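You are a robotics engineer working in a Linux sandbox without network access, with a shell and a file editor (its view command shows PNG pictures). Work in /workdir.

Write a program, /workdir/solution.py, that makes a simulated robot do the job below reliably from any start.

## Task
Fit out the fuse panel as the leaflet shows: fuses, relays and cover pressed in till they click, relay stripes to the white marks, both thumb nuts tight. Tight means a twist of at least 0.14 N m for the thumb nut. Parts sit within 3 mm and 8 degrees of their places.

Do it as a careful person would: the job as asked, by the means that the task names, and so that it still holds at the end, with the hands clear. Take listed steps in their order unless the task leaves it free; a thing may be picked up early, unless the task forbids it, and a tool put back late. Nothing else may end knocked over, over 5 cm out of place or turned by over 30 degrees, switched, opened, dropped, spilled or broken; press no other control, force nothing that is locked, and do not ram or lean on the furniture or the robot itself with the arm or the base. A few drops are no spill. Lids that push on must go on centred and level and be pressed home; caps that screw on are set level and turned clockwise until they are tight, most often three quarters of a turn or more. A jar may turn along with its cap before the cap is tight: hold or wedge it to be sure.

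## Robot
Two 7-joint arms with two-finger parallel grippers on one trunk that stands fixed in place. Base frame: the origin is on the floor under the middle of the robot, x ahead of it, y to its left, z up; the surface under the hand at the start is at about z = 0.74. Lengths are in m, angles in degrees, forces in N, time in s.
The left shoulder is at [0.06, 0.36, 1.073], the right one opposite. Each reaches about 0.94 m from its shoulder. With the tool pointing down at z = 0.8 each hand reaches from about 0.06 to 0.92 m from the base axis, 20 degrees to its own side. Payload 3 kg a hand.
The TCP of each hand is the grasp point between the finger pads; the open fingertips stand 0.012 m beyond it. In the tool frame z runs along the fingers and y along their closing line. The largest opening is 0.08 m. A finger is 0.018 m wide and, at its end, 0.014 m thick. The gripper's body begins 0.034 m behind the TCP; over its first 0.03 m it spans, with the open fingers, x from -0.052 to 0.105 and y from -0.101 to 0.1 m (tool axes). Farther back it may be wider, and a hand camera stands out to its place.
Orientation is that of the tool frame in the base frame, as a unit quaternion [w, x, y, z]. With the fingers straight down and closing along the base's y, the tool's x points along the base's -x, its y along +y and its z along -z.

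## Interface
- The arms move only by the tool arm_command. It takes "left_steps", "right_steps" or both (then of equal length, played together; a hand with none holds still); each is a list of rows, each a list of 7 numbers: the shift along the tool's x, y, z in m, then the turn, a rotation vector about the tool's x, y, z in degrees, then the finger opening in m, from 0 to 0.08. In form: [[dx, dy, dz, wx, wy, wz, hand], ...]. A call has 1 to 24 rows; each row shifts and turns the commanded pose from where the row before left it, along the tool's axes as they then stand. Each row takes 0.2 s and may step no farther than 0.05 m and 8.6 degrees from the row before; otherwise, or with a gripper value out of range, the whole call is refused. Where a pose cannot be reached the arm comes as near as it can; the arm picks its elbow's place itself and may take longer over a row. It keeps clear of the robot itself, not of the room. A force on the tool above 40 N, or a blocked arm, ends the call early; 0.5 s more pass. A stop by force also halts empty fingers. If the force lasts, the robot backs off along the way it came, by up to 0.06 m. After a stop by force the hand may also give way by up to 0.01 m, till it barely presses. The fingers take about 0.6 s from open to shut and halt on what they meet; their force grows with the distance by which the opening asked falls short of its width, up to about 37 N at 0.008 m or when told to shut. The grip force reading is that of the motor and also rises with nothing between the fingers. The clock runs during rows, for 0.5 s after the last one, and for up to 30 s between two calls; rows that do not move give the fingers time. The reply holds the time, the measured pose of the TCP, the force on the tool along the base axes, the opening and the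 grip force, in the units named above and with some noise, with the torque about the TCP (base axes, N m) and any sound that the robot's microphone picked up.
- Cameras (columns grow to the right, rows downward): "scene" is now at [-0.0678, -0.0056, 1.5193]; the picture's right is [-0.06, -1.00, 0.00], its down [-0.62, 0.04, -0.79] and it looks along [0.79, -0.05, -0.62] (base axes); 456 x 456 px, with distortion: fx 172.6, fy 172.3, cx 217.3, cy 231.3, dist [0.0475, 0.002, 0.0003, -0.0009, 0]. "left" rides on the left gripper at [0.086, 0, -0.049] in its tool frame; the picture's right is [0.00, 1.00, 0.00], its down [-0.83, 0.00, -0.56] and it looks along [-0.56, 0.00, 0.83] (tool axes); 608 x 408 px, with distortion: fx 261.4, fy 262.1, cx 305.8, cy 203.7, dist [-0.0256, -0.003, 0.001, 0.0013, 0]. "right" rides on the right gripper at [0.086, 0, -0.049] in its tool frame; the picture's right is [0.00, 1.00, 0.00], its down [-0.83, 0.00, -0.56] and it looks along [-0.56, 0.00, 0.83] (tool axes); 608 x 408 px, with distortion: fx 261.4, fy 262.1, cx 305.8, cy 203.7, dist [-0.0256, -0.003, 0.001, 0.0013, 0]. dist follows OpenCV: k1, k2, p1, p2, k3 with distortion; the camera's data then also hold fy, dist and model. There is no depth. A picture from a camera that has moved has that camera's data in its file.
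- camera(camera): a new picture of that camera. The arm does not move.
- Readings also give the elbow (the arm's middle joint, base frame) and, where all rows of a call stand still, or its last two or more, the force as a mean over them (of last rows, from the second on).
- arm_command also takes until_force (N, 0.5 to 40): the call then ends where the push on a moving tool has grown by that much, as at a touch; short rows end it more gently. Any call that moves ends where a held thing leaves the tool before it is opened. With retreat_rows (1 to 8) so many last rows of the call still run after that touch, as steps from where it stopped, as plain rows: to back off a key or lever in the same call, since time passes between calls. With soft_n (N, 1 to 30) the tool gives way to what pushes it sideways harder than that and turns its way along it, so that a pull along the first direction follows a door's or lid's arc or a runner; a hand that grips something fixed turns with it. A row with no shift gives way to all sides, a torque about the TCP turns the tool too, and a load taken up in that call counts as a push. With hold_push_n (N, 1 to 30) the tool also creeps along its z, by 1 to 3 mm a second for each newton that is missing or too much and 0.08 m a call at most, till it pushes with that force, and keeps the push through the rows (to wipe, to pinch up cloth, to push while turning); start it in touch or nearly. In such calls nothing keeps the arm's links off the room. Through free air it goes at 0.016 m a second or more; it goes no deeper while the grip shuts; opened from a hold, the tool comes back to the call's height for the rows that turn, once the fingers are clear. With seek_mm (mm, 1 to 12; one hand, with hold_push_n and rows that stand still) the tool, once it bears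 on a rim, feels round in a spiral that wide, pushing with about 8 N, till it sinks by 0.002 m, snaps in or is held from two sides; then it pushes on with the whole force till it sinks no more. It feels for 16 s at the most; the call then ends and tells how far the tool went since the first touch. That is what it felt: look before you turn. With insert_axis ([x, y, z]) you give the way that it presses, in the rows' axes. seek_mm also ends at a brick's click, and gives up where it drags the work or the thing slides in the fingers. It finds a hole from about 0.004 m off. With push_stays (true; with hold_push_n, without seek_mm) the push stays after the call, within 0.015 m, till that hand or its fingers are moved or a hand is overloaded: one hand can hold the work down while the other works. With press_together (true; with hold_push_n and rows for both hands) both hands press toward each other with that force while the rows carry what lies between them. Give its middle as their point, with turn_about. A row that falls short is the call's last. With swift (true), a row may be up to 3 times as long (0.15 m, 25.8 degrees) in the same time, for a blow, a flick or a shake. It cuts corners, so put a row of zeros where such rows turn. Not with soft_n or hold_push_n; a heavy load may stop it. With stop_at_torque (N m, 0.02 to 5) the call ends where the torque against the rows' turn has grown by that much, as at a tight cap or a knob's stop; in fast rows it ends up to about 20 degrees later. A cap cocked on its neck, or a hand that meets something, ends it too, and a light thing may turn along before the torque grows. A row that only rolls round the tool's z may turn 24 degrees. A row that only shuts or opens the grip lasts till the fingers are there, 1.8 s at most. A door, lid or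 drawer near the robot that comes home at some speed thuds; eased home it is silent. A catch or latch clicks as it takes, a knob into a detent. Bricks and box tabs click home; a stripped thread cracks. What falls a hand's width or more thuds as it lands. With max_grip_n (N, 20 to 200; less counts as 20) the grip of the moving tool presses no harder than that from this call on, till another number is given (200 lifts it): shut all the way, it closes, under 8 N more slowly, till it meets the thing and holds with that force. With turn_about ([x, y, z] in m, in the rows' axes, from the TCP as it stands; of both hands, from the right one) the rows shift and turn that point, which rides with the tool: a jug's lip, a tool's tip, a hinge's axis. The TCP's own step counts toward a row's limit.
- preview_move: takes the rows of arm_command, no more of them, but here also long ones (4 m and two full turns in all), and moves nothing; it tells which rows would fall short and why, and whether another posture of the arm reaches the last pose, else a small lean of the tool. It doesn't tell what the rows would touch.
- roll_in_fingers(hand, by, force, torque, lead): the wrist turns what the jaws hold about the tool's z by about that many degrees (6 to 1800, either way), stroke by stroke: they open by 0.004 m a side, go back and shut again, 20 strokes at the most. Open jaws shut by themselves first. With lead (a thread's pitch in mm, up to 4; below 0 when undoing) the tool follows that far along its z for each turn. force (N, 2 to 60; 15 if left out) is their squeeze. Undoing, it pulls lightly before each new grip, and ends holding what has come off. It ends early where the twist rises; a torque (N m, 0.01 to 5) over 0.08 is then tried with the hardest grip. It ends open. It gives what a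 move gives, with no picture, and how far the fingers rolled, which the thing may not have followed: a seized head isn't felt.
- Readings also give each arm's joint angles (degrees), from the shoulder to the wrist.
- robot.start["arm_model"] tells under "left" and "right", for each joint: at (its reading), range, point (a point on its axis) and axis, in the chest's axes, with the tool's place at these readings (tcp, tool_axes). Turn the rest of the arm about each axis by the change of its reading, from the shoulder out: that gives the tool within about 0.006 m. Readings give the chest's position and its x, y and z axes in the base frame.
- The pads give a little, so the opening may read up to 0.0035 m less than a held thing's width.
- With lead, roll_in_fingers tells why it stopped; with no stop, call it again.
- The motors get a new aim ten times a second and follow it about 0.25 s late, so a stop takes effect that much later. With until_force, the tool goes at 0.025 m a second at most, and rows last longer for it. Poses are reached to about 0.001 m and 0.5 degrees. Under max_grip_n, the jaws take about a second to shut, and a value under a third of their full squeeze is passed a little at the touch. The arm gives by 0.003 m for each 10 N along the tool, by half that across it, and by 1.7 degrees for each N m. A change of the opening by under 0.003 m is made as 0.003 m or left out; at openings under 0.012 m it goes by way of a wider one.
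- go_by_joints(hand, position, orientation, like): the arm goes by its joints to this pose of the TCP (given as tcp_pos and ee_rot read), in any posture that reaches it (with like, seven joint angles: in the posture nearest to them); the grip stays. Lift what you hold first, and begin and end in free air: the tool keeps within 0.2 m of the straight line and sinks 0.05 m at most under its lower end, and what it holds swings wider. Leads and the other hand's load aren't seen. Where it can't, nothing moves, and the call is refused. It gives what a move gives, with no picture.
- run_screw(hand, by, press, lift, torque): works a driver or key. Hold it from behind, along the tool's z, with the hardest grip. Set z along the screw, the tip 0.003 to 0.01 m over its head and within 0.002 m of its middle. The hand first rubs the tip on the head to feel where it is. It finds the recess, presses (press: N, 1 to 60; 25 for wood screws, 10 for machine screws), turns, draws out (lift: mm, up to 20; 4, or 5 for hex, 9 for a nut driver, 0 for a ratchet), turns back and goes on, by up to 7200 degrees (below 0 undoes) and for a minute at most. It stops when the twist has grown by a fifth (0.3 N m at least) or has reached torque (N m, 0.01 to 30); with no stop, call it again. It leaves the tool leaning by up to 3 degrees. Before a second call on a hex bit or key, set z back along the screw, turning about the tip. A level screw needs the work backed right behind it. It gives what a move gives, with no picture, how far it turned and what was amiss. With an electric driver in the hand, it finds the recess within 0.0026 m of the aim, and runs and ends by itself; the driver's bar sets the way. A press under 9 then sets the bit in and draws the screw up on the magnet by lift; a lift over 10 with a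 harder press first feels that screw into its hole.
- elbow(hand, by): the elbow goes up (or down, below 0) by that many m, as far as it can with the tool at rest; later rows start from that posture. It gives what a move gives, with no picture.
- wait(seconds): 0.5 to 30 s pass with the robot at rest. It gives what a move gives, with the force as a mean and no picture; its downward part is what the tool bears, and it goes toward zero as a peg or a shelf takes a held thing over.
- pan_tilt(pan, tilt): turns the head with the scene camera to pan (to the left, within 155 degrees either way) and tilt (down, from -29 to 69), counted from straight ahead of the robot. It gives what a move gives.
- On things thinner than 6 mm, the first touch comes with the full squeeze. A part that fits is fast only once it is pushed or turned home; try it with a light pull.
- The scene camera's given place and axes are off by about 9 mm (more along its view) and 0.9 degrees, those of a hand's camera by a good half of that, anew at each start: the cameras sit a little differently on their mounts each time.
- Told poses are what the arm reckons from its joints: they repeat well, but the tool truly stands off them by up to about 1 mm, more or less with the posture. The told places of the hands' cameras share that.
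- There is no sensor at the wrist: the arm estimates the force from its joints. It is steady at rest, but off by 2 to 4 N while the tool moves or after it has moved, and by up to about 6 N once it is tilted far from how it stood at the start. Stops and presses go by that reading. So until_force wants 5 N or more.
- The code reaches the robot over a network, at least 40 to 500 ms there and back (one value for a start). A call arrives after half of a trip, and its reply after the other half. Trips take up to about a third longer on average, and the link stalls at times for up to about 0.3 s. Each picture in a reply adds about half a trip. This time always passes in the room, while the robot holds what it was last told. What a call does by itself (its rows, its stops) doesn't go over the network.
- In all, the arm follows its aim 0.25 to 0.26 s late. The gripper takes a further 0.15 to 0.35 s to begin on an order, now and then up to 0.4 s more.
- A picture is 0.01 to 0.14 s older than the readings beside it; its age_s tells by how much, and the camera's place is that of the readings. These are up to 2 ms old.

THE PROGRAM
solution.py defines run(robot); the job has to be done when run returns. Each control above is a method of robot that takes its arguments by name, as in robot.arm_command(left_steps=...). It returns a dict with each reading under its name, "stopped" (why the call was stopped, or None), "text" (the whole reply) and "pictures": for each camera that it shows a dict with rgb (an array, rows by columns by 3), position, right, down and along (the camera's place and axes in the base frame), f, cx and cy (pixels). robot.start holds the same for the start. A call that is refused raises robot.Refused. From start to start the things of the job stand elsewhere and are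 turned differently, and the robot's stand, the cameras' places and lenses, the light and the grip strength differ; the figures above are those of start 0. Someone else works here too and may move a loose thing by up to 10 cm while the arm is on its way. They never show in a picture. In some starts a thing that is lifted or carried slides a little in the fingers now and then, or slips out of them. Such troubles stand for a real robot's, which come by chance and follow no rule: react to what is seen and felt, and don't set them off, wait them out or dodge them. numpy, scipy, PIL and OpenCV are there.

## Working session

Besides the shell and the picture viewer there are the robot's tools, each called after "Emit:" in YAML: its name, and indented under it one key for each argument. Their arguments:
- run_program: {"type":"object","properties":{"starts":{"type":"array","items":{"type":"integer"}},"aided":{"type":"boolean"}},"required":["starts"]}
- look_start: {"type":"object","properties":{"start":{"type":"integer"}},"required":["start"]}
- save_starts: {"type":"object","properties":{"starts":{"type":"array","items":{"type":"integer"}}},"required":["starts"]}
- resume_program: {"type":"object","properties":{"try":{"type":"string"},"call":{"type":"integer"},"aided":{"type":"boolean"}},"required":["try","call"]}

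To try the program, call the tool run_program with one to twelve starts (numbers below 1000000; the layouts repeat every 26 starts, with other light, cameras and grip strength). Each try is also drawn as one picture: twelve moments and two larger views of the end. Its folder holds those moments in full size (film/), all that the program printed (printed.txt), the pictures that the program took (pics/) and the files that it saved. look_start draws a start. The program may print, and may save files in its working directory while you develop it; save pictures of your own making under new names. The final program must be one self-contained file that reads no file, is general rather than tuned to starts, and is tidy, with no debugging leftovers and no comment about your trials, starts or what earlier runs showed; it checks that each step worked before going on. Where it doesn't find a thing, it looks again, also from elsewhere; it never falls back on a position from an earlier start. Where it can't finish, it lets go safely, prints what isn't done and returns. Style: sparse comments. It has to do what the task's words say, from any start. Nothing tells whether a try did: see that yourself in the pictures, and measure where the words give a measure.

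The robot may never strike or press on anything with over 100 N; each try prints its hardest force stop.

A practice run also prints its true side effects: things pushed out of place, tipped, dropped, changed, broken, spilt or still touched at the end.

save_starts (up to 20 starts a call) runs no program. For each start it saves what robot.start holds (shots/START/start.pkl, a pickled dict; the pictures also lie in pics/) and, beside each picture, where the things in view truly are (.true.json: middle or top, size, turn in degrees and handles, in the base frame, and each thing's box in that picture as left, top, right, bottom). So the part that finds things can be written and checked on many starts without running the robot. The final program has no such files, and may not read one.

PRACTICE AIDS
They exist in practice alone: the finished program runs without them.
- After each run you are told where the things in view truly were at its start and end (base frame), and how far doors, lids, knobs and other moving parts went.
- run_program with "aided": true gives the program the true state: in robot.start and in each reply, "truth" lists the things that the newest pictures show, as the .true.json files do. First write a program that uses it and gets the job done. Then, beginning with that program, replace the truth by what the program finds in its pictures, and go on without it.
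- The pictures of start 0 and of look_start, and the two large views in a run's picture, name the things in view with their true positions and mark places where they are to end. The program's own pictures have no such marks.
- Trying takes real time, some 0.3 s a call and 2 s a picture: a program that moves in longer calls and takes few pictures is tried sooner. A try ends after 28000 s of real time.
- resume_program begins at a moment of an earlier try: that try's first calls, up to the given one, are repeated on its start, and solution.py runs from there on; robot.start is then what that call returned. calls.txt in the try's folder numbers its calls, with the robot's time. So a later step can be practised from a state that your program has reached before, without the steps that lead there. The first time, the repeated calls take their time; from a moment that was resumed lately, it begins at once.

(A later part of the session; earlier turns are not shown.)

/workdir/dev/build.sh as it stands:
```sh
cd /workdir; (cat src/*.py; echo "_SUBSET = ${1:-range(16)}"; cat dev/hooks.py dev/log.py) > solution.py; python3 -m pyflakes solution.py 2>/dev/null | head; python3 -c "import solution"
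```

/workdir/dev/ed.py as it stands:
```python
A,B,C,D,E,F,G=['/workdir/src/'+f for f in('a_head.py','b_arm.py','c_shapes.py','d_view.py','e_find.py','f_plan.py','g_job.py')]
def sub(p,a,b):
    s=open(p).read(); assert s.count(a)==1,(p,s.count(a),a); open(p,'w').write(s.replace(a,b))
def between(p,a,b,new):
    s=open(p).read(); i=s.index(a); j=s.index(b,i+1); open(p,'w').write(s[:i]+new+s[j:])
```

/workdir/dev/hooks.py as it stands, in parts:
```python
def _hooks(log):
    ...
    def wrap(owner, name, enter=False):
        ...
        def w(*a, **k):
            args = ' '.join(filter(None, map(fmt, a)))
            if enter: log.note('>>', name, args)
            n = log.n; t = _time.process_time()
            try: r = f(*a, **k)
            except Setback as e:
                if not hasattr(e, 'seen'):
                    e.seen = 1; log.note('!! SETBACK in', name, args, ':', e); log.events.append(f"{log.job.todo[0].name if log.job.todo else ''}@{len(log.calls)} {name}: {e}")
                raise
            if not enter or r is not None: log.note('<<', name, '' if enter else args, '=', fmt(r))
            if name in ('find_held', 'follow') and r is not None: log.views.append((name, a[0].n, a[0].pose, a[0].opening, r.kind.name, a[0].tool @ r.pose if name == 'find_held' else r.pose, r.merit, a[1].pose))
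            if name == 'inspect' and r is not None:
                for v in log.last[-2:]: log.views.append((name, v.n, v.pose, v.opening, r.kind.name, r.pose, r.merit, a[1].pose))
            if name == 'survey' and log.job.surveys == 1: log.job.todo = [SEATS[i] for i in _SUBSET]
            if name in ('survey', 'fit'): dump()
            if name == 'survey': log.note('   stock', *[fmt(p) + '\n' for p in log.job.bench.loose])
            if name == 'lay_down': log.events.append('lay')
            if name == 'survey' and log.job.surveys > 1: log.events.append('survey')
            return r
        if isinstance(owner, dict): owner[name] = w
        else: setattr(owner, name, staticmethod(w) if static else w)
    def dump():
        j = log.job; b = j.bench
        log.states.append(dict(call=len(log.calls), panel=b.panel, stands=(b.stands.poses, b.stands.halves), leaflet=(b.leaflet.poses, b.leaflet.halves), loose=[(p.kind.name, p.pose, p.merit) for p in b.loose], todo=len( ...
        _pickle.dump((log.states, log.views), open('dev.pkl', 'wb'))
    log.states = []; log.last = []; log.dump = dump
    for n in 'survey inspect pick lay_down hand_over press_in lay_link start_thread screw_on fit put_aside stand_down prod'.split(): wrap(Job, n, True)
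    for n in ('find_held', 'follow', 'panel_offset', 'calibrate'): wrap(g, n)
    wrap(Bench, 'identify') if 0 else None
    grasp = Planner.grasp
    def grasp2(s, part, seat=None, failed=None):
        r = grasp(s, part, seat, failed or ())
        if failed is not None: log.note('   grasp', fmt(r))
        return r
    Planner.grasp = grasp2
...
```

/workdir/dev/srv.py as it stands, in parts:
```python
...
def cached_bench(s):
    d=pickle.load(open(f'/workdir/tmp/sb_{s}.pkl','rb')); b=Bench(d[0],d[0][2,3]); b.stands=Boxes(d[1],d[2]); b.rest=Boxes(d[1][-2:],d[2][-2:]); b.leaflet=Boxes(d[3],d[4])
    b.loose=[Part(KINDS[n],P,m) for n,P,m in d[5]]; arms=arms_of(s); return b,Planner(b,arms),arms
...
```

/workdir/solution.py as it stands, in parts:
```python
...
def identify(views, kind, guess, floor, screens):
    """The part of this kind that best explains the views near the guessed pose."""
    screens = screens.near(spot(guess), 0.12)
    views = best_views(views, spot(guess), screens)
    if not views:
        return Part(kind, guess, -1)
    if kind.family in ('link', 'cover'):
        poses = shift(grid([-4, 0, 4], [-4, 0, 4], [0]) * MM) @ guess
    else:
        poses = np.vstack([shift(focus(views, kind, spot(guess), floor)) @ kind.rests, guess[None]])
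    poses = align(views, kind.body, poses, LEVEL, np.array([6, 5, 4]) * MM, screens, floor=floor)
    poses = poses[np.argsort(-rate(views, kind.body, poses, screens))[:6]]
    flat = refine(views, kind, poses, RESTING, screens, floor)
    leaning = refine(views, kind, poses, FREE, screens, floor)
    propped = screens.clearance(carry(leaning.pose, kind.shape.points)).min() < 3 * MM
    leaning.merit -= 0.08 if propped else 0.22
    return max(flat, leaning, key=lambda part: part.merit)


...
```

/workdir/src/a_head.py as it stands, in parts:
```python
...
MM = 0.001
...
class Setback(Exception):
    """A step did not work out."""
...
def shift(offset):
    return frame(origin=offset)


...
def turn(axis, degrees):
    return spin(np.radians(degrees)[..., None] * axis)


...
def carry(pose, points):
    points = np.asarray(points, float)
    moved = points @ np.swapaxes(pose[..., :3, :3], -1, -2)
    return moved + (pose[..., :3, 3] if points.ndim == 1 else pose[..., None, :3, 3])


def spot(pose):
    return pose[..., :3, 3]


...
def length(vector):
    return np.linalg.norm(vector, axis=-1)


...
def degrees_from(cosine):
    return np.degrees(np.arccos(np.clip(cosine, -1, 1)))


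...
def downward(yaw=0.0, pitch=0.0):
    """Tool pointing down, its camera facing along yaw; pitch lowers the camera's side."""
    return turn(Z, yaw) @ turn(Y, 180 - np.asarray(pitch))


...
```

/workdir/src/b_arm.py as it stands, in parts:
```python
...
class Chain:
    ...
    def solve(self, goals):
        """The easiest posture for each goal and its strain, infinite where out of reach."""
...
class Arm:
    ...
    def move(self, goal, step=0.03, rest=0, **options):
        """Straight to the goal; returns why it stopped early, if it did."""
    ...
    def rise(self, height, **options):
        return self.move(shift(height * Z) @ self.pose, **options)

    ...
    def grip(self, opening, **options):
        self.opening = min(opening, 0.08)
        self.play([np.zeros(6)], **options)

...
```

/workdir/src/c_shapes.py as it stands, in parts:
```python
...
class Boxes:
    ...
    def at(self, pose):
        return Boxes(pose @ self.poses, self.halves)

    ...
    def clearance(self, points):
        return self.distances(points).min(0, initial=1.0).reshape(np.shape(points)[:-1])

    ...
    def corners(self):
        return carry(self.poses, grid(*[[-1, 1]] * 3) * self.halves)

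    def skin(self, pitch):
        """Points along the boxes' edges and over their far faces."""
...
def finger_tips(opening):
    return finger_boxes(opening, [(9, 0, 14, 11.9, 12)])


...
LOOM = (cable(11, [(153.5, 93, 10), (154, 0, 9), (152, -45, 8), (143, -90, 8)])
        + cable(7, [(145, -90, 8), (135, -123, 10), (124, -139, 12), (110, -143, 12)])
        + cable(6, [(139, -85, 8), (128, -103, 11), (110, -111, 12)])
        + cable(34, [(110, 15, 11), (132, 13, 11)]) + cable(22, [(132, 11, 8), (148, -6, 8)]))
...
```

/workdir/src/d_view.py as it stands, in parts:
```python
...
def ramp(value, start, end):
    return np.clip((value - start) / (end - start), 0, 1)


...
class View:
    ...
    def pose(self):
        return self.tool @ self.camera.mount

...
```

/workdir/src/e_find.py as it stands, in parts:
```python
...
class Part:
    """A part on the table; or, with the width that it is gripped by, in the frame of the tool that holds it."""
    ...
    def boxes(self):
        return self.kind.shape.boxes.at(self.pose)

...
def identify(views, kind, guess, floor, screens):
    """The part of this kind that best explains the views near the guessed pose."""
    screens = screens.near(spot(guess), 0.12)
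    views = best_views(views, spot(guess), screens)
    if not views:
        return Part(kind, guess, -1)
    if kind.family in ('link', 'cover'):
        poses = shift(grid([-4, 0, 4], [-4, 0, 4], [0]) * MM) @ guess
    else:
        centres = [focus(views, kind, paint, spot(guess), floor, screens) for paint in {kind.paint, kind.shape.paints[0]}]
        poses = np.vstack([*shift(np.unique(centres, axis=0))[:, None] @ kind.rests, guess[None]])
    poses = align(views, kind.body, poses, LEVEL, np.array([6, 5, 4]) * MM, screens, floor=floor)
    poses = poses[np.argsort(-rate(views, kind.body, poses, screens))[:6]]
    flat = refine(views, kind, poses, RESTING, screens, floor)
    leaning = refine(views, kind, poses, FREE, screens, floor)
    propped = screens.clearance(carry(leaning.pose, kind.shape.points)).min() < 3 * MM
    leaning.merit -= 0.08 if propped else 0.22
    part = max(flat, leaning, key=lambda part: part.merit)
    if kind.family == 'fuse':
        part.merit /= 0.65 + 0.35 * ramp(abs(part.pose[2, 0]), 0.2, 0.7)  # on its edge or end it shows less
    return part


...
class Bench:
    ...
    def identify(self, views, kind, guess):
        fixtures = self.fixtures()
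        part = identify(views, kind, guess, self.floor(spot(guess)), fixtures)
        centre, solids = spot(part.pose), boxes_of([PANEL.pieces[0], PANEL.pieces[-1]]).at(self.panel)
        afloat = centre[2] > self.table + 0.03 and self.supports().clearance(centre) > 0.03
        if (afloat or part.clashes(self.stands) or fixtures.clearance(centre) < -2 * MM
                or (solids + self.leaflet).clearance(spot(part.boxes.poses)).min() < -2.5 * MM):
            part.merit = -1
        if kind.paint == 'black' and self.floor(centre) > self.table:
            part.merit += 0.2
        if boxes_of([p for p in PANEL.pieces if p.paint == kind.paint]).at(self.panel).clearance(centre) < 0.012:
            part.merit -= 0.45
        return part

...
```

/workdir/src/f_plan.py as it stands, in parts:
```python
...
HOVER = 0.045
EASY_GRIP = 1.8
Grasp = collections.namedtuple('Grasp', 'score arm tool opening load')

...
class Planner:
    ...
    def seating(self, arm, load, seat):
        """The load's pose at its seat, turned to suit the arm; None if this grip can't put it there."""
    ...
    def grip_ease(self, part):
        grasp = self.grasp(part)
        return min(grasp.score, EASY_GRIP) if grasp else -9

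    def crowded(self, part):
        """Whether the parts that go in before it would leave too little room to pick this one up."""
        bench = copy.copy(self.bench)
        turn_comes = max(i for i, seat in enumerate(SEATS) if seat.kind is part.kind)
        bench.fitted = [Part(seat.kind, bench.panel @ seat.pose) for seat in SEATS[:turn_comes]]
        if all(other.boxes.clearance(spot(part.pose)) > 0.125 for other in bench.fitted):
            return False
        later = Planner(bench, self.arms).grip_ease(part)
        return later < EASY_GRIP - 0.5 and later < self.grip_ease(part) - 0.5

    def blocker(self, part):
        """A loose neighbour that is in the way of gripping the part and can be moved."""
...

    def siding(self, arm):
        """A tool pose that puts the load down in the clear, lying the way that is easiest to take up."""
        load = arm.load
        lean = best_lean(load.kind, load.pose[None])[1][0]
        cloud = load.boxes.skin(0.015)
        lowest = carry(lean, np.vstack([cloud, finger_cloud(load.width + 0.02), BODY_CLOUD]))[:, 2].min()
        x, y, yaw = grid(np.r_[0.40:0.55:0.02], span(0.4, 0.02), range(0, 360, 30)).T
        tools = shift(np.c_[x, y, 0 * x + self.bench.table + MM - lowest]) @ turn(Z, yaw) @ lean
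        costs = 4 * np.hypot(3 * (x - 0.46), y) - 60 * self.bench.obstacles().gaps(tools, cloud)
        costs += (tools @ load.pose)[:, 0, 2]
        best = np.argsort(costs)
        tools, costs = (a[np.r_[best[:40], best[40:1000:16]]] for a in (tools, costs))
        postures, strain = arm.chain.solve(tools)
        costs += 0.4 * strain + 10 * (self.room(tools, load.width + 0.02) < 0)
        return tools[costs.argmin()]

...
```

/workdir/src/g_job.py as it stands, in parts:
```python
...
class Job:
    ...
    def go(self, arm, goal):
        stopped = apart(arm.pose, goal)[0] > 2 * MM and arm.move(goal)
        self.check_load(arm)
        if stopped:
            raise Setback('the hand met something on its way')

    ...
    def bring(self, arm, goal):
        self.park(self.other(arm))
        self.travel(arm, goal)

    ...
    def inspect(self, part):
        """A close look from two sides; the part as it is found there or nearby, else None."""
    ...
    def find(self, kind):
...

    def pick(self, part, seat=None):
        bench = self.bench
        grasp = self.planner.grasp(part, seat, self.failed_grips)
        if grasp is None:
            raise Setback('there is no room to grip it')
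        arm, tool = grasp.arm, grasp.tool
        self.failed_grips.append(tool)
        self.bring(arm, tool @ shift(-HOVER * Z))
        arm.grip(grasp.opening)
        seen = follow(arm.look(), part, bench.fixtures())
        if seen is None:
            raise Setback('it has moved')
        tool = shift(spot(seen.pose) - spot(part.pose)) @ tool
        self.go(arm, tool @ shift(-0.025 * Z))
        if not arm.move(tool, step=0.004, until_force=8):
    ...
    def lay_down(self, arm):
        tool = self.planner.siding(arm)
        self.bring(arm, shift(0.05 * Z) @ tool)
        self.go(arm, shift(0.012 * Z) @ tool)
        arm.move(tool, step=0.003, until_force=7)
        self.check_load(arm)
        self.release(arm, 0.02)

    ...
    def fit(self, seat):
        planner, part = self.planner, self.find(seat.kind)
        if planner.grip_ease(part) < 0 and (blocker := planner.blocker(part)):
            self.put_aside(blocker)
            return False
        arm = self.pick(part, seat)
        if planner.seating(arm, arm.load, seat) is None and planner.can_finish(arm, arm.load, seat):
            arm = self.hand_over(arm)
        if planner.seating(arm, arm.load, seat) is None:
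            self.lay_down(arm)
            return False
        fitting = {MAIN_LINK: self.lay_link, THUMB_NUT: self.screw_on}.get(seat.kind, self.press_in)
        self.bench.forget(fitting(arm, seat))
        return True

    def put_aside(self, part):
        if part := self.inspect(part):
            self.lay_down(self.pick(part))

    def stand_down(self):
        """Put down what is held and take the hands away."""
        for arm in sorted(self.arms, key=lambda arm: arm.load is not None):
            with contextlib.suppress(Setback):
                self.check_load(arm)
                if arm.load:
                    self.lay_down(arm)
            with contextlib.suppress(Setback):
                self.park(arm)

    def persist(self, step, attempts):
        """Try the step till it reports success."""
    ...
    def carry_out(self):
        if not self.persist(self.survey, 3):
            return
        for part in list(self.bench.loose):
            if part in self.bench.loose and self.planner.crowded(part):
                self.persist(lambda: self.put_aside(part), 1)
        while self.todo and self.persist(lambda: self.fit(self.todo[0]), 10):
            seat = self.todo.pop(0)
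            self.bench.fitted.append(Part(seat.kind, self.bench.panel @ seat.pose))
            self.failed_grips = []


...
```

```bash
cd /workdir/dev; python3 - <<'E'
from ed import *
sub(E,"""    part = max(flat, leaning, key=lambda part: part.merit)
    if kind.family == 'fuse':
        part.merit /= 0.65 + 0.35 * ramp(abs(part.pose[2, 0]), 0.2, 0.7)  # on its edge or end it shows less
    return part
""","""    return max(flat, leaning, key=lambda part: part.merit)
""")
sub(E,"""        if kind.paint == 'black' and self.floor""","""        if kind.family == 'fuse' and (kind.paint != 'red' or LOOM.at(self.panel).clearance(centre) > 0.012):
            part.merit /= 0.65 + 0.35 * ramp(abs(part.pose[2, 0]), 0.2, 0.7)  # on its edge or end it shows less
        if kind.paint == 'black' and self.floor""")
sub(F,"""        later = Planner(bench, self.arms).grip_ease(part)
        return later < EASY_GRIP - 0.5 and later < self.grip_ease(part) - 0.5
""","""        later = Planner(bench, self.arms).grip_ease(part)
        return later < 0 or later < self.grip_ease(part) - 0.5
""")
sub(F,"    def siding(self, arm):",'''    def slide(self, part, ease):
        """A free way along the table that leaves the part easier to grip, with an arm and a fingertip hold for it."""
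        obstacles, cloud, bench = self.bench.obstacles(part), part.boxes.skin(0.005), copy.copy(self.bench)
        bench.loose = [other for other in bench.loose if other is not part]
        paths = shift(turn(Z, np.arange(0, 360, 15))[:, None, :3, 0] * np.arange(0, 0.081, 0.005)[:, None])
        gaps = obstacles.gaps(paths.reshape(-1, 4, 4), cloud).reshape(paths.shape[:2])
        free = np.minimum.accumulate(gaps, 1) > min(gaps[0, 0], 0) - MM
        ways, gaps = (a[:, 3::2][free[:, 3::2]] for a in (spot(paths), gaps))
        promise = gaps - 0.1 * length(ways) - 0.4 * np.maximum(length((spot(part.pose) + ways)[:, :2]) - 0.8, 0)
        tried, best = np.empty((0, 3)), None
        for way in ways[np.argsort(-promise)]:
            if len(tried) < 8 and (length(tried - way) > 0.012).all() and (hold := self.fingertip_hold(part, way)):
                tried = np.vstack([tried, way])
                gain = Planner(bench, self.arms).grip_ease(Part(part.kind, shift(way) @ part.pose)) - ease
                if gain > 0.8:
                    ease, best = ease + gain - 0.6, (way, *hold)
        return best

    def fingertip_hold(self, part, way):
        """An arm and a pose in which its shut fingertips can bear on the part's top all along the way."""
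        up = np.abs(part.pose[2, :3]).argmax()
        top = spot(part.pose) + part.pose[:3, up] * np.sign(part.pose[2, up]) * part.kind.half[up]
        leans = np.vstack([downward(0, [0, -15, 15, -30, 30]), downward() @ turn(X, [-15, 15, -30, 30])])
        tools = (turn(Z, np.arange(0, 360, 15))[:, None] @ leans).reshape(-1, 4, 4)
        tips = carry(tools, finger_tips(0).corners().reshape(-1, 3))
        lowest = tips[..., 2:] < tips[..., 2:].min(1, keepdims=True) + 0.5 * MM
        tools = shift(top - (tips * lowest).sum(1) / lowest.sum(1)) @ tools
        room = np.min([self.room(shift(share * way) @ tools, 0, part) for share in (0, 0.5, 1)], 0)
        tools, room = tools[room > 0], room[room > 0]
        holds = []
        for arm in self.arms * bool(len(tools)):
            strain = np.maximum(*(arm.chain.solve(shift(offset) @ tools)[1] for offset in (way, HOVER * Z)))
            costs = 0.4 * strain + degrees_from(-tools[:, 2, 2]) / 40 - np.minimum(room / MM, 6) / 3
            holds.append((costs.min(), arm, tools[costs.argmin()]))
        cost, *hold = min(holds, key=lambda hold: hold[0], default=[np.inf])
        return hold if np.isfinite(cost) else None

    def siding(self, arm):''')
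between(G,"    def pick(self, part, seat=None):","        self.failed_grips.append(tool)",'''    def take(self, part, seat=None):
        """The arm that has picked the part up; None if it had to be freed first."""
        grasp = self.planner.grasp(part, seat, self.failed_grips)
        score = grasp.score if grasp else HOPELESS
        if score < 0 and (blocker := self.planner.blocker(part)):
            return self.put_aside(blocker)
        if score < -1.5 and (plan := self.planner.slide(part, score)):
            return self.drag(part, *plan)
        if grasp is None:
            raise Setback('there is no room to grip it')
        return self.pick(part, grasp)

    def drag(self, part, way, arm, tool):
        """Slide the part along under the fingertips."""
        self.bring(arm, shift(HOVER * Z) @ tool)
        arm.grip(0)
        self.go(arm, shift(0.014 * Z) @ tool)
        arm.rise(-0.02, step=0.003, until_force=6)
        arm.rise(-0.003)
        arm.move(shift(way) @ arm.pose, step=0.004, until_force=18)
        part.pose = shift((spot(arm.pose) - spot(tool)) * [1, 1, 0]) @ part.pose
        arm.rise(HOVER)

    def pick(self, part, grasp):
        bench, arm, tool = self.bench, grasp.arm, grasp.tool
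''')
between(G,"        planner, part = self.planner, self.find(seat.kind)","        if planner.seating(arm, arm.load, seat) is None and","""        planner, arm = self.planner, self.take(self.find(seat.kind), seat)
        if arm is None:
            return False
""")
between(G,"    def put_aside(self, part):","    def stand_down",'''    def put_aside(self, part):
        if (part := self.inspect(part)) and (arm := self.take(part)):
            self.lay_down(arm)

    def make_room(self):
        """Move a part that could not be reached later; whether there is none left."""
        part = next(filter(self.planner.crowded, self.bench.loose), None)
        if part:
            self.put_aside(part)
        return part is None

''')
between(G,"        for part in list(self.bench.loose):","        while self.todo and","        self.persist(self.make_room, 14)\n")
sub(G,"self.persist(lambda: self.fit(self.todo[0]), 10)","self.persist(lambda: self.fit(self.todo[0]), 14)")
sub(F,"EASY_GRIP = 1.8\n","EASY_GRIP, HOPELESS = 1.8, -9\n")
sub(F,"if grasp else -9","if grasp else HOPELESS")
sub('/workdir/dev/hooks.py',"'survey inspect pick lay_down","'survey inspect drag pick lay_down")
sub('/workdir/dev/hooks.py',"            if name == 'lay_down': log.events.append('lay')","            if name in ('lay_down','drag'): log.events.append(name[:4])")
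E
cat > sc.py <<'E'
"""sc.py layouts: planner scores on cached benches"""
from srv import *
def one(s):
    b,pl,arms=cached_bench(s); row=[]; t0=time.time()
    for p in b.loose:
        if p.merit<.3: continue
        g=pl.grasp(p); sc=g.score if g else -9
        if sc<0:
            bl=pl.blocker(p); t1=time.time(); sl=pl.slide(p,sc) if sc<-1.5 else None
            row.append(f"{p.kind.name} {np.round(spot(p.pose)*1000).astype(int)} s{sc:.1f}"+(f" B:{bl.kind.name}" if bl else '')+(f" slide{np.round(sl[0]*1e3)} {sl[1].side} z{sl[2][:3,2]} -> {pl.grip_ease.__func__(Planner(bb(b,p),arms),Part(p.kind,shift(sl[0])@p.pose)):.1f} {time.time()-t1:.0f}s" if sl else ''))
    return f"{s} ({time.time()-t0:.0f}s): "+' | '.join(row)
def bb(b,p):
    c=copy.copy(b); c.loose=[o for o in b.loose if o is not p]; return c
if __name__=='__main__':
    import multiprocessing as mp
    with mp.Pool(2) as p:
        for r in p.imap(one,list(map(int,sys.argv[1:])) or range(26)): print(r,flush=True)
E
time python3 sc.py 12 17 2 9 10 19 20 23
```

```text
12 (37s): yellow fuse [807  80 744] s-9.0 slide[ 0. 15.  0.] left z[ 0.  0. -1.] -> -2.5 2s | green fuse [865 204 744] s-1.4 B:fuse cover | green fuse [809  11 747] s-9.0 slide[ -0. -35.   0.] right z[ 0.25  0.07 -0.97] -> -2.3 11s
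17 (76s): green fuse [899 307 744] s-9.0 slide[ 0. 55.  0.] left z[ 0.35 -0.35 -0.87] -> 1.8 21s | red fuse [748 201 750] s-2.3 B:fuse cover slide[-34.   9.   0.] left z[ 0. -0. -1.] -> 1.4 25s | red fuse [774  19 758] s-0.1
2 (40s): green fuse [757 106 745] s-0.2 | yellow fuse [762  62 744] s-9.0
9 (24s): green fuse [884 289 745] s-2.8 B:fuse cover
10 (28s): blue fuse [732 155 744] s-0.5 | yellow fuse [861 226 744] s-9.0 B:fuse cover slide[-25. -25.   0.] left z[ 0.13  0.22 -0.97] -> -0.5 12s
19 (15s): green fuse [759 -15 751] s-2.1
20 (18s): yellow fuse [766  18 747] s-0.6
23 (57s): yellow fuse [797 132 749] s-1.8
real	2m51.764s
user	4m51.893s
sys	0m1.381s
```

```bash
cd /workdir/dev; python3 - <<'E'
from ed import *
sub(F,"min(gaps[0, 0], 0) - MM","min(gaps[0, 0], 0) - 2.5 * MM")
sub(F,"(length(tried - way) > 0.012)","(length(tried - way) > 0.009)")
sub(F,"len(tried) < 8","len(tried) < 10")
E
python3 sc.py 12 19; sh build.sh "[4,9]"
```

```text
12 (50s): yellow fuse [807  80 744] s-9.0 slide[ 0. 25.  0.] left z[ 0.  0. -1.] -> -0.5 3s | green fuse [865 204 744] s-1.4 B:fuse cover | green fuse [809  11 747] s-9.0 slide[ -0. -35.   0.] right z[ 0.25  0.07 -0.97] -> -2.3 24s
19 (35s): green fuse [759 -15 751] s-2.1 slide[11. 11.  0.] right z[ 0.  0. -1.] -> -0.0 24s
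```

Emit:
run_program:
  starts: [12,17,2]
  aided: true

```text
start 12: the program ran to its end; ended at 1207 s after 493 calls; force stops 0; side effects: none; picture: runs/020_start12/film.png
truly, at the start (base frame, m): copper link middle [0.522, -0.188, 0.755], turned 19.0 degrees; green fuse middle [0.81, 0.016, 0.749], turned -101.0 degrees; yellow fuse middle [0.806, 0.073, 0.744], turned -95.0 degrees; orange fuse middle [0.552, 0.163, 0.744], turned -95.0 degrees; yellow fuse middle [0.559, -0.016, 0.744], turned 59.0 degrees; blue fuse middle [0.602, 0.045, 0.744], turned 114.0 degrees; green fuse middle [0.87, 0.207, 0.744], turned 23.0 degrees; red fuse middle [0.656, 0.42, 0.744], turned 71.0 degrees; yellow fuse middle [0.794, 0.167, 0.744], turned -24.0 degrees; black relay middle [0.702, -0.37, 0.753], turned 119.0 degrees; blue relay middle [0.816, -0.27, 0.753], turned 115.0 degrees; black relay middle [0.841, -0.403, 0.753], turned 123.0 degrees; brown relay middle [0.596, -0.113, 0.753], turned -79.0 degrees; thumb nut middle [0.695, -0.481, 0.746], turned 175.0 degrees; thumb nut middle [0.532, -0.301, 0.746], turned 173.0 degrees; fuse cover middle [0.84, 0.343, 0.76], turned 77.0 degrees
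truly, at the end (base frame, m): copper link middle [0.522, -0.188, 0.755], turned 19.0 degrees; green fuse middle [0.81, -0.021, 0.746], turned -111.0 degrees; yellow fuse middle [0.46, -0.08, 0.744], turned -180.0 degrees; orange fuse middle [0.552, 0.163, 0.744], turned -95.0 degrees; yellow fuse middle [0.559, -0.016, 0.744], turned 59.0 degrees; blue fuse middle [0.602, 0.045, 0.744], turned 114.0 degrees; green fuse middle [0.471, 0.22, 0.744], turned 180.0 degrees; red fuse middle [0.656, 0.42, 0.744], turned 71.0 degrees; yellow fuse middle [0.457, -0.002, 0.744], turned -163.0 degrees; black relay middle [0.702, -0.37, 0.753], turned 119.0 degrees; blue relay middle [0.816, -0.27, 0.753], turned 115.0 degrees; black relay middle [0.841, -0.403, 0.753], turned 123.0 degrees; brown relay middle [0.596, -0.113, 0.753], turned -79.0 degrees; thumb nut middle [0.695, -0.481, 0.746], turned 175.0 degrees; thumb nut middle [0.532, -0.301, 0.746], turned 173.0 degrees; fuse cover middle [0.421, 0.132, 0.76], turned -30.0 degrees
Not done: green fuse 1, green fuse 6
EV green fuse 1@57 pick: the fingers met something on their way down; drag; drag; green fuse 1@103 pick: the fingers met something on their way down; green fuse 1@118 pick: the fingers met something on their way down; drag; lay_; green fuse 1@176 pick: the fingers met something on their way down; green fuse 1@192 pick: the fingers met something on their way down; drag; green fuse 1@224 pick: the fingers met something on their way down; lay_; green fuse 1@262 pick: the fingers met something on their way down; drag; lay_; drag; lay_; drag; drag; green fuse 1@383 fit: there is no room to grip it; green fuse 1@399 pick: the fingers met something on their way down; drag; green fuse 1@421 fit: there is no room to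 grip it; drag; green fuse 1@444 fit: there is no room to grip it; drag; green fuse 1@467 fit: there is no room to grip it; drag

start 17: the program ran to its end; ended at 533 s after 276 calls; force stops 0; side effects: none; picture: runs/020_start17/film.png
truly, at the start (base frame, m): copper link middle [0.592, -0.203, 0.755], turned 1.0 degrees; green fuse middle [0.894, 0.304, 0.744], turned -157.0 degrees; yellow fuse middle [0.685, 0.229, 0.744], turned 118.0 degrees; orange fuse middle [0.452, 0.177, 0.744], turned -96.0 degrees; yellow fuse middle [0.616, 0.216, 0.745], turned 80.0 degrees; blue fuse middle [0.538, 0.073, 0.744], turned -103.0 degrees; green fuse middle [0.47, 0.073, 0.744], turned 123.0 degrees; red fuse middle [0.753, 0.196, 0.75], turned -44.0 degrees; yellow fuse middle [0.721, 0.481, 0.744], turned 77.0 degrees; black relay middle [0.543, -0.391, 0.753], turned -78.0 degrees; blue relay middle [0.459, -0.096, 0.753], turned -55.0 degrees; black relay middle [0.51, -0.255, 0.753], turned 130.0 degrees; brown relay middle [0.742, -0.146, 0.753], turned -5.0 degrees; thumb nut middle [0.695, -0.443, 0.746], turned -168.0 degrees; thumb nut middle [0.426, -0.227, 0.746], turned -122.0 degrees; fuse cover middle [0.76, 0.34, 0.76], turned -90.0 degrees
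truly, at the end (base frame, m): copper link middle [0.592, -0.203, 0.755], turned 1.0 degrees; green fuse middle [0.631, 0.042, 0.779], turned 90.0 degrees; yellow fuse middle [0.685, 0.229, 0.744], turned 118.0 degrees; orange fuse middle [0.452, 0.177, 0.744], turned -96.0 degrees; yellow fuse middle [0.616, 0.216, 0.745], turned 80.0 degrees; blue fuse middle [0.538, 0.073, 0.744], turned -103.0 degrees; green fuse middle [0.631, 0.152, 0.779], turned 90.0 degrees; red fuse middle [0.413, -0.001, 0.744], turned 1.0 degrees; yellow fuse middle [0.721, 0.481, 0.744], turned 77.0 degrees; black relay middle [0.543, -0.391, 0.753], turned -78.0 degrees; blue relay middle [0.459, -0.096, 0.753], turned -55.0 degrees; black relay middle [0.51, -0.255, 0.753], turned 130.0 degrees; brown relay middle [0.742, -0.146, 0.753], turned -5.0 degrees; thumb nut middle [0.695, -0.443, 0.746], turned -168.0 degrees; thumb nut middle [0.426, -0.227, 0.746], turned -122.0 degrees; fuse cover middle [0.438, 0.28, 0.76], turned 180.0 degrees
The panel is fitted out.
EV lay_; green fuse 1@89 lay_down: it slipped out of the fingers; lay_; green fuse 6@176 pick: the jaws missed it; green fuse 6@187 pick: it has moved; lay_

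start 2: the program ran to its end; ended at 956 s after 342 calls; force stops 0; side effects: none; picture: runs/020_start2/film.png
truly, at the start (base frame, m): copper link middle [0.584, -0.275, 0.755], turned 2.0 degrees; green fuse middle [0.426, 0.223, 0.744], turned 34.0 degrees; yellow fuse middle [0.759, 0.058, 0.748], turned 68.0 degrees; orange fuse middle [0.755, 0.267, 0.744], turned -53.0 degrees; yellow fuse middle [0.832, 0.253, 0.744], turned -2.0 degrees; blue fuse middle [0.599, 0.161, 0.747], turned 99.0 degrees; green fuse middle [0.756, 0.113, 0.744], turned 97.0 degrees; red fuse middle [0.5, 0.102, 0.744], turned -155.0 degrees; yellow fuse middle [0.497, 0.19, 0.744], turned -51.0 degrees; black relay middle [0.51, -0.172, 0.753], turned -68.0 degrees; blue relay middle [0.676, -0.422, 0.753], turned -81.0 degrees; black relay middle [0.785, -0.049, 0.759], turned -8.0 degrees; brown relay middle [0.512, 0.015, 0.753], turned -5.0 degrees; thumb nut middle [0.436, -0.309, 0.746], turned 34.0 degrees; thumb nut middle [0.47, -0.062, 0.746], turned -56.0 degrees; fuse cover middle [0.932, 0.332, 0.76], turned 163.0 degrees
truly, at the end (base frame, m): copper link middle [0.584, -0.275, 0.755], turned 2.0 degrees; green fuse middle [0.631, 0.102, 0.779], turned 90.0 degrees; yellow fuse middle [0.425, -0.148, 0.744], turned -152.0 degrees; orange fuse middle [0.755, 0.267, 0.744], turned -53.0 degrees; yellow fuse middle [0.832, 0.253, 0.744], turned -2.0 degrees; blue fuse middle [0.599, 0.161, 0.747], turned 99.0 degrees; green fuse middle [0.631, -0.008, 0.779], turned 90.0 degrees; red fuse middle [0.5, 0.102, 0.744], turned -155.0 degrees; yellow fuse middle [0.497, 0.19, 0.744], turned -51.0 degrees; black relay middle [0.51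, -0.172, 0.753], turned -68.0 degrees; blue relay middle [0.676, -0.422, 0.753], turned -81.0 degrees; black relay middle [0.785, -0.049, 0.759], turned -8.0 degrees; brown relay middle [0.512, 0.015, 0.753], turned -5.0 degrees; thumb nut middle [0.436, -0.309, 0.746], turned 34.0 degrees; thumb nut middle [0.47, -0.062, 0.746], turned -56.0 degrees; fuse cover middle [0.932, 0.332, 0.76], turned 163.0 degrees
The panel is fitted out.
EV green fuse 1@56 pick: the fingers met something on their way down; green fuse 1@77 pick: the fingers met something on their way down; drag; green fuse 1@106 pick: the fingers met something on their way down; drag; green fuse 1@141 pick: the fingers met something on their way down; lay_; drag; drag; drag; drag; lay_
```

```bash
cd /workdir/runs; grep -n ">> drag\|<< inspect\|   grasp\|SETBACK" 020_start12/trace.txt | cut -c1-215 | sed 's/^[0-9]*://; s/ w0.0>/>/g; s/<< inspect  = //' | head -70; grep -A9 ">> drag" 020_start12/trace.txt | sed -n 1,22p | cut -c1-200
```

```text
[49] <yellow fuse m1.06 [788.7, 169.1, 744.0] z[0.92, -0.39, -0.0] x[-0.0, 0.0, -1.0]>
[49]    grasp G(s1.1 left T([796.5, 165.7, 753.5] yaw-23 tilt0) open34 <yellow fuse m0.00 [8.5, 0.0, 9.5] z[-1.0, -0.0, -0.0] x[-0.0, -0.0, 1.0] w28.0>)
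[57] !! SETBACK in pick <yellow fuse m1.06 [788.7, 169.1, 744.0] z[0.92, -0.39, -0.0] x[-0.0, 0.0, -1.0]> G(s1.1 left T([796.5, 165.7, 753.5] yaw-23 tilt0) open34 <yellow fuse m0.00 [8.5, 0.0, 9.5] z[-1.0, -
[65] <yellow fuse m0.95 [807.4, 79.3, 744.1] z[-0.1, -0.99, -0.0] x[0.0, 0.0, -1.0]>
[65]    grasp None
[65] >> drag <yellow fuse m0.95 [807.4, 79.3, 744.1] z[-0.1, -0.99, -0.0] x[0.0, 0.0, -1.0]> [0.0, 25.0, 0.0] left T([807.4, 79.3, 760.0] yaw15 tilt0)
[79] <green fuse m0.94 [809.8, 10.8, 747.4] z[0.17, 0.94, 0.3] x[0.05, 0.3, -0.95]>
[79]    grasp None
[79] >> drag <green fuse m0.94 [809.8, 10.8, 747.4] z[0.17, 0.94, 0.3] x[0.05, 0.3, -0.95]> [-0.0, -45.0, 0.0] right T([819.7, 12.3, 766.4] yaw105 tilt15)
[95] <yellow fuse m1.09 [788.7, 169.1, 743.9] z[0.92, -0.39, -0.0] x[-0.0, 0.0, -1.0]>
[95]    grasp G(s1.1 left T([796.5, 165.8, 753.5] yaw157 tilt0) open34 <yellow fuse m0.00 [-8.5, 0.0, 9.6] z[1.0, -0.0, -0.0] x[0.0, -0.0, 1.0] w28.0>)
[103] !! SETBACK in pick <yellow fuse m1.09 [788.7, 169.1, 743.9] z[0.92, -0.39, -0.0] x[-0.0, 0.0, -1.0]> G(s1.1 left T([796.5, 165.8, 753.5] yaw157 tilt0) open34 <yellow fuse m0.00 [-8.5, 0.0, 9.6] z[1.0,
[111] <yellow fuse m1.18 [807.4, 103.0, 744.0] z[-0.09, -1.0, -0.0] x[0.0, 0.0, -1.0]>
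[111]    grasp G(s-0.2 left T([801.9, 97.6, 753.5] yaw-5 tilt0) open48 <yellow fuse m0.00 [-5.0, 5.8, 9.4] z[0.0, -1.0, 0.0] x[-0.0, 0.0, 1.0] w33.9>)
[118] !! SETBACK in pick <yellow fuse m1.18 [807.4, 103.0, 744.0] z[-0.09, -1.0, -0.0] x[0.0, 0.0, -1.0]> G(s-0.2 left T([801.9, 97.6, 753.5] yaw-5 tilt0) open48 <yellow fuse m0.00 [-5.0, 5.8, 9.4] z[0.0, -
[132] <green fuse m1.01 [810.2, -4.8, 743.9] z[0.23, 0.97, -0.0] x[-0.0, -0.0, -1.0]>
[132]    grasp None
[132] >> drag <green fuse m1.01 [810.2, -4.8, 743.9] z[0.23, 0.97, -0.0] x[-0.0, -0.0, -1.0]> [-9.06, -33.81, 0.0] right T([815.8, -4.8, 761.8] yaw180 tilt15)
[147] <yellow fuse m1.22 [788.7, 169.3, 744.0] z[0.91, -0.41, -0.0] x[-0.0, 0.0, -1.0]>
[147]    grasp G(s0.1 left T([788.7, 169.3, 753.5] yaw21 tilt0) open64 <yellow fuse m0.00 [0.0, 0.0, 9.5] z[-0.71, -0.71, 0.0] x[0.0, 0.0, 1.0] w49.8>)
[169] <yellow fuse m1.18 [807.5, 103.0, 744.1] z[-0.09, -1.0, -0.0] x[-0.0, 0.0, -1.0]>
[169]    grasp G(s-1.1 left T([802.0, 97.6, 754.8] yaw175 tilt0) open48 <yellow fuse m0.00 [5.0, -5.8, 10.7] z[-0.0, 1.0, 0.0] x[0.0, 0.0, 1.0] w33.7>)
[176] !! SETBACK in pick <yellow fuse m1.18 [807.5, 103.0, 744.1] z[-0.09, -1.0, -0.0] x[-0.0, 0.0, -1.0]> G(s-1.1 left T([802.0, 97.6, 754.8] yaw175 tilt0) open48 <yellow fuse m0.00 [5.0, -5.8, 10.7] z[-0.
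[184] <green fuse m0.75 [809.1, -28.2, 744.2] z[0.3, 0.95, -0.0] x[-0.0, -0.0, -1.0]>
[184]    grasp G(s-3.7 right T([808.9, -22.0, 755.4] yaw163 tilt15) open48 <green fuse m0.00 [-0.9, 5.8, 11.4] z[-0.0, -1.0, 0.0] x[-0.26, 0.0, 0.97] w33.9>)
[192] !! SETBACK in pick <green fuse m0.75 [809.1, -28.2, 744.2] z[0.3, 0.95, -0.0] x[-0.0, -0.0, -1.0]> G(s-3.7 right T([808.9, -22.0, 755.4] yaw163 tilt15) open48 <green fuse m0.00 [-0.9, 5.8, 11.4] z[-0.
[201] <yellow fuse m1.18 [807.4, 103.2, 744.1] z[-0.09, -1.0, -0.0] x[0.0, 0.0, -1.0]>
[201]    grasp G(s-1.7 left T([801.9, 97.8, 753.5] yaw-5 tilt0) open48 <yellow fuse m0.00 [-5.0, 5.8, 9.4] z[0.0, -1.0, 0.0] x[0.0, 0.0, 1.0] w33.9>)
[201] >> drag <yellow fuse m1.18 [807.4, 103.2, 744.1] z[-0.09, -1.0, -0.0] x[0.0, 0.0, -1.0]> [-3.88, 14.49, 0.0] left T([807.4, 92.7, 763.3] yaw-0 tilt15)
[215] <green fuse m1.06 [808.0, -32.0, 744.6] z[0.31, 0.95, 0.0] x[0.0, 0.0, -1.0]>
[215]    grasp G(s-5.1 right T([807.8, -25.8, 755.4] yaw162 tilt15) open48 <green fuse m0.00 [-0.8, 5.8, 11.0] z[0.0, -1.0, -0.0] x[-0.26, -0.0, 0.97] w33.9>)
[224] !! SETBACK in pick <green fuse m1.06 [808.0, -32.0, 744.6] z[0.31, 0.95, 0.0] x[0.0, 0.0, -1.0]> G(s-5.1 right T([807.8, -25.8, 755.4] yaw162 tilt15) open48 <green fuse m0.00 [-0.8, 5.8, 11.0] z[0.0, 
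[232] <yellow fuse m1.15 [805.8, 110.5, 743.8] z[-0.11, -0.99, -0.0] x[-0.0, 0.0, -1.0]>
[232]    grasp G(s-1.3 left T([805.1, 104.7, 753.5] yaw-6 tilt0) open48 <yellow fuse m0.00 [-0.0, 5.8, 9.7] z[0.0, -1.0, 0.0] x[0.0, 0.0, 1.0] w33.9>)
[254] <green fuse m1.07 [808.0, -32.0, 744.4] z[0.31, 0.95, 0.0] x[0.0, 0.0, -1.0]>
[254]    grasp G(s-5.6 right T([812.9, -26.6, 755.3] yaw-3 tilt14) open54 <green fuse m0.00 [7.1, -5.7, 9.5] z[-0.25, 0.97, 0.06] x[0.24, 0.0, 0.97] w40.1>)
[262] !! SETBACK in pick <green fuse m1.07 [808.0, -32.0, 744.4] z[0.31, 0.95, 0.0] x[0.0, 0.0, -1.0]> G(s-5.6 right T([812.9, -26.6, 755.3] yaw-3 tilt14) open54 <green fuse m0.00 [7.1, -5.7, 9.5] z[-0.25, 
[269] <green fuse m1.08 [808.0, -32.0, 744.5] z[0.31, 0.95, 0.0] x[0.0, 0.0, -1.0]>
[269]    grasp G(s-6.6 right T([807.9, -25.8, 755.4] yaw162 tilt15) open48 <green fuse m0.00 [-0.8, 5.8, 11.0] z[0.0, -1.0, -0.0] x[-0.26, -0.0, 0.97] w33.9>)
[269] >> drag <green fuse m1.08 [808.0, -32.0, 744.5] z[0.31, 0.95, 0.0] x[0.0, 0.0, -1.0]> [-3.88, -14.49, 0.0] right T([818.5, -32.0, 763.7] yaw90 tilt15)
[284] <green fuse m1.02 [864.4, 204.3, 744.0] z[0.92, 0.39, -0.0] x[-0.0, -0.0, -1.0]>
[284]    grasp G(s-1.5 left T([857.3, 201.3, 755.8] yaw-157 tilt20) open43 <green fuse m0.00 [3.2, 0.0, 13.8] z[0.94, -0.0, 0.34] x[-0.34, -0.0, 0.94] w28.0>)
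[290] <fuse cover m0.97 [840.9, 343.6, 759.6] z[0.0, -0.0, -1.0] x[0.22, 0.98, -0.0]>
[290]    grasp G(s3.8 left T([845.8, 365.1, 767.7] yaw-103 tilt0) open59 <fuse cover m0.00 [-22.0, 0.0, 8.0] z[0.0, -0.0, 1.0] x[1.0, -0.0, -0.0] w45.0>)
[313] <green fuse m0.79 [808.9, -27.9, 744.2] z[0.31, 0.95, -0.0] x[-0.0, -0.0, -1.0]>
[313]    grasp G(s-6.7 right T([808.7, -21.7, 755.4] yaw162 tilt15) open48 <green fuse m0.00 [-0.9, 5.8, 11.4] z[-0.0, -1.0, 0.0] x[-0.26, 0.0, 0.97] w33.9>)
[313] >> drag <green fuse m0.79 [808.9, -27.9, 744.2] z[0.31, 0.95, -0.0] x[-0.0, -0.0, -1.0]> [-3.88, -14.49, 0.0] right T([819.3, -27.9, 763.3] yaw90 tilt15)
[329] <green fuse m1.01 [864.0, 204.4, 744.1] z[0.92, 0.39, -0.0] x[-0.0, -0.0, -1.0]>
[329]    grasp G(s2.0 left T([860.3, 202.8, 756.4] yaw-157 tilt30) open43 <green fuse m0.00 [-2.7, 0.0, 12.6] z[0.87, 0.0, 0.5] x[-0.5, -0.0, 0.87] w28.0>)
[353] <green fuse m0.82 [806.5, -31.3, 744.3] z[0.31, 0.95, 0.0] x[-0.0, 0.0, -1.0]>
[353]    grasp G(s-6.0 right T([806.4, -25.1, 755.4] yaw162 tilt15) open40 <green fuse m0.00 [-0.9, 5.8, 11.3] z[0.0, -1.0, -0.0] x[-0.26, -0.0, 0.97] w33.9>)
[353] >> drag <green fuse m0.82 [806.5, -31.3, 744.3] z[0.31, 0.95, 0.0] x[-0.0, 0.0, -1.0]> [-0.0, -15.0, 0.0] right T([816.9, -31.3, 763.5] yaw90 tilt15)
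[368] <green fuse m0.81 [806.4, -31.3, 744.3] z[0.32, 0.95, 0.0] x[-0.0, 0.0, -1.0]>
[368]    grasp G(s-6.4 right T([806.3, -25.1, 755.4] yaw161 tilt15) open40 <green fuse m0.00 [-0.9, 5.8, 11.2] z[0.0, -1.0, -0.0] x[-0.26, -0.0, 0.97] w33.9>)
[368] >> drag <green fuse m0.81 [806.4, -31.3, 744.3] z[0.32, 0.95, 0.0] x[-0.0, 0.0, -1.0]> [-0.0, -15.0, 0.0] right T([816.8, -31.3, 763.5] yaw90 tilt15)
[383] <green fuse m0.80 [806.5, -31.8, 748.1] z[0.27, 0.9, -0.35] x[-0.08, -0.34, -0.94]>
[383]    grasp None
[383] !! SETBACK in fit green fuse 1 : there is no room to grip it
[391] <green fuse m1.03 [808.2, -31.8, 744.8] z[0.33, 0.94, 0.07] x[0.02, 0.07, -1.0]>
[391]    grasp G(s-5.0 right T([803.1, -25.7, 755.4] yaw176 tilt15) open45 <green fuse m0.00 [2.6, 5.6, 11.7] z[0.27, -0.96, -0.0] x[-0.24, -0.07, 0.97] w39.1>)
[399] !! SETBACK in pick <green fuse m1.03 [808.2, -31.8, 744.8] z[0.33, 0.94, 0.07] x[0.02, 0.07, -1.0]> G(s-5.0 right T([803.1, -25.7, 755.4] yaw176 tilt15) open45 <green fuse m0.00 [2.6, 5.6, 11.7] z[0.2
[406] <green fuse m1.00 [808.2, -32.2, 744.5] z[0.32, 0.95, 0.0] x[0.0, 0.0, -1.0]>
[406]    grasp G(s-7.0 right T([813.1, -26.9, 755.3] yaw-4 tilt14) open54 <green fuse m0.00 [7.0, -5.7, 9.3] z[-0.25, 0.97, 0.06] x[0.24, 0.0, 0.97] w40.1>)
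[406] >> drag <green fuse m1.00 [808.2, -32.2, 744.5] z[0.32, 0.95, 0.0] x[0.0, 0.0, -1.0]> [-3.88, -14.49, 0.0] right T([818.6, -32.2, 763.7] yaw90 tilt15)
[421] <green fuse m0.81 [806.7, -31.6, 748.4] z[0.27, 0.89, -0.36] x[-0.11, -0.34, -0.93]>
[421]    grasp None
[421] !! SETBACK in fit green fuse 1 : there is no room to grip it
[428] <green fuse m1.01 [808.2, -32.3, 744.5] z[0.33, 0.94, 0.0] x[0.0, 0.0, -1.0]>
[428]    grasp G(s-6.6 right T([813.2, -27.0, 755.3] yaw-4 tilt14) open54 <green fuse m0.00 [7.1, -5.7, 9.4] z[-0.25, 0.97, 0.06] x[0.24, 0.0, 0.97] w40.1>)
[428] >> drag <green fuse m1.01 [808.2, -32.3, 744.5] z[0.33, 0.94, 0.0] x[0.0, 0.0, -1.0]> [-3.88, -14.49, 0.0] right T([818.6, -32.3, 763.7] yaw90 tilt15)
[65] >> drag <yellow fuse m0.95 [807.4, 79.3, 744.1] z[-0.1, -0.99, -0.0] x[0.0, 0.0, -1.0] w0.0> [0.0, 25.0, 0.0] left T([807.4, 79.3, 760.0] yaw15 tilt0)
[66]   go_by_ l 0   t 152.2 [0.8071, 0.0793, 0.8055] F [0.4, 0.4, 0.0] Mz -0.09 w 0.0797 q [19, 72, 4, 42, -4, 66, 37] like [20, 72, 1, 42, -1, 66, 36] 
[67]   arm_co l 1 0.0  t 153.7 [0.807, 0.0793, 0.8046] F [-0.1, -0.4, 0.6] Mz -0.12 w 0.0 q [19, 72, 4, 42, -4, 66, 37]  
[68]   arm_co l 2 0.0  t 154.9 [0.8078, 0.0792, 0.7746] F [-1.1, 0.1, 0.6] Mz -0.08 w 0.0 q [19, 77, 4, 37, -4, 66, 37]  
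[69]   arm_co l 7 0.0 {'until_force': 6} t 157.0 [0.8076, 0.0787, 0.7617] F [-0.2, -0.1, 4.7] Mz -0.07 w 0.0 q [19, 81, 4, 31, -4, 68, 37]  stopped in row 6 (left hand): FORCE; 's line, as far along a
[70]   arm_co l 1 0.0  t 158.0 [0.8082, 0.0793, 0.7612] F [0.2, -0.2, 6.8] Mz -0.1 w 0.0 q [19, 81, 4, 32, -4, 67, 37]  
[71]   arm_co l 7 0.0 {'until_force': 18} t 160.2 [0.8081, 0.1026, 0.7615] F [0.4, -1.3, 4.9] Mz 0.03 w 0.0 q [17, 74, 4, 45, -4, 61, 35]  
[72]   arm_co l 2 0.0  t 161.3 [0.8081, 0.1036, 0.8026] F [0.1, -0.5, 0.5] Mz -0.15 w 0.0 q [17, 68, 4, 49, -4, 63, 35]  
[72] >> put_aside <green fuse m1.01 [809.2, 10.8, 747.5] z[0.18, 0.94, 0.27] x[0.07, 0.26, -0.96] w0.0>
[72] >> inspect <green fuse m1.01 [809.2, 10.8, 747.5] z[0.18, 0.94, 0.27] x[0.07, 0.26, -0.96] w0.0>
--
[79] >> drag <green fuse m0.94 [809.8, 10.8, 747.4] z[0.17, 0.94, 0.3] x[0.05, 0.3, -0.95] w0.0> [-0.0, -45.0, 0.0] right T([819.7, 12.3, 766.4] yaw105 tilt15)
[80]   go_by_ l 0   t 207.9 [0.4195, 0.42, 1.0196] F [1.6, 0.5, 0.5] Mz -0.1 w 0.0798 q [-6, -29, -4, 156, -2, 53, -8] like [-5, -29, -4, 156, -2, 53, -7] 
[81]   go_by_ r 0   t 212.0 [0.8197, 0.0127, 0.8798] F [0.6, -1.4, -1.4] Mz 0.13 w 0.0799 q [26, 66, 2, 46, -6, 53, -75] like [26, 66, 1, 47, -4, 53, -76] 
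[82]   arm_co r 3 0.08  t 213.4 [0.8196, 0.0123, 0.8125] F [1.4, -0.8, -1.1] Mz 0.03 w 0.0799 q [26, 74, 2, 42, -7, 50, -76]  
[83]   arm_co r 1 0.0  t 215.5 [0.8193, 0.0122, 0.8116] F [1.9, -1.2, -1.9] Mz 0.05 w 0.0 q [26, 74, 2, 42, -7, 50, -76]  
[84]   arm_co r 2 0.0  t 216.7 [0.8202, 0.0122, 0.7812] F [0.7, -0.1, 0.0] Mz 0.09 w 0.0 q [26, 80, 2, 36, -7, 50, -76]  
[85]   arm_co r 7 0.0 {'until_force': 6} t 218.7 [0.8196, 0.0117, 0.7679] F [-0.2, -0.8, 0.8] Mz 0.08 w 0.0 q [26, 86, 2, 25, -6, 54, -76]  stopped in row 6 (right hand): FORCE; 's line, as far along 
[86]   arm_co r 1 0.0  t 219.7 [0.8199, 0.012, 0.7679] F [0.8, -1.0, 4.3] Mz 0.0 w 0.0 q [26, 85, 2, 28, -5, 52, -76]  
[87]   arm_co r 12 0.0 {'until_force': 18} t 222.9 [0.8206, -0.0318, 0.7655] F [0.3, -0.7, -1.8] Mz 0.03 w 0.0 q [24, 72, 0, 52, -3, 41, -79]  
[88]   arm_co r 2 0.0  t 224.1 [0.8199, -0.0326, 0.8097] F [0.6, -1.1, -0.4] Mz -0.03 w 0.0 q [23, 66, 0, 57, -3, 42, -79]  
--
```

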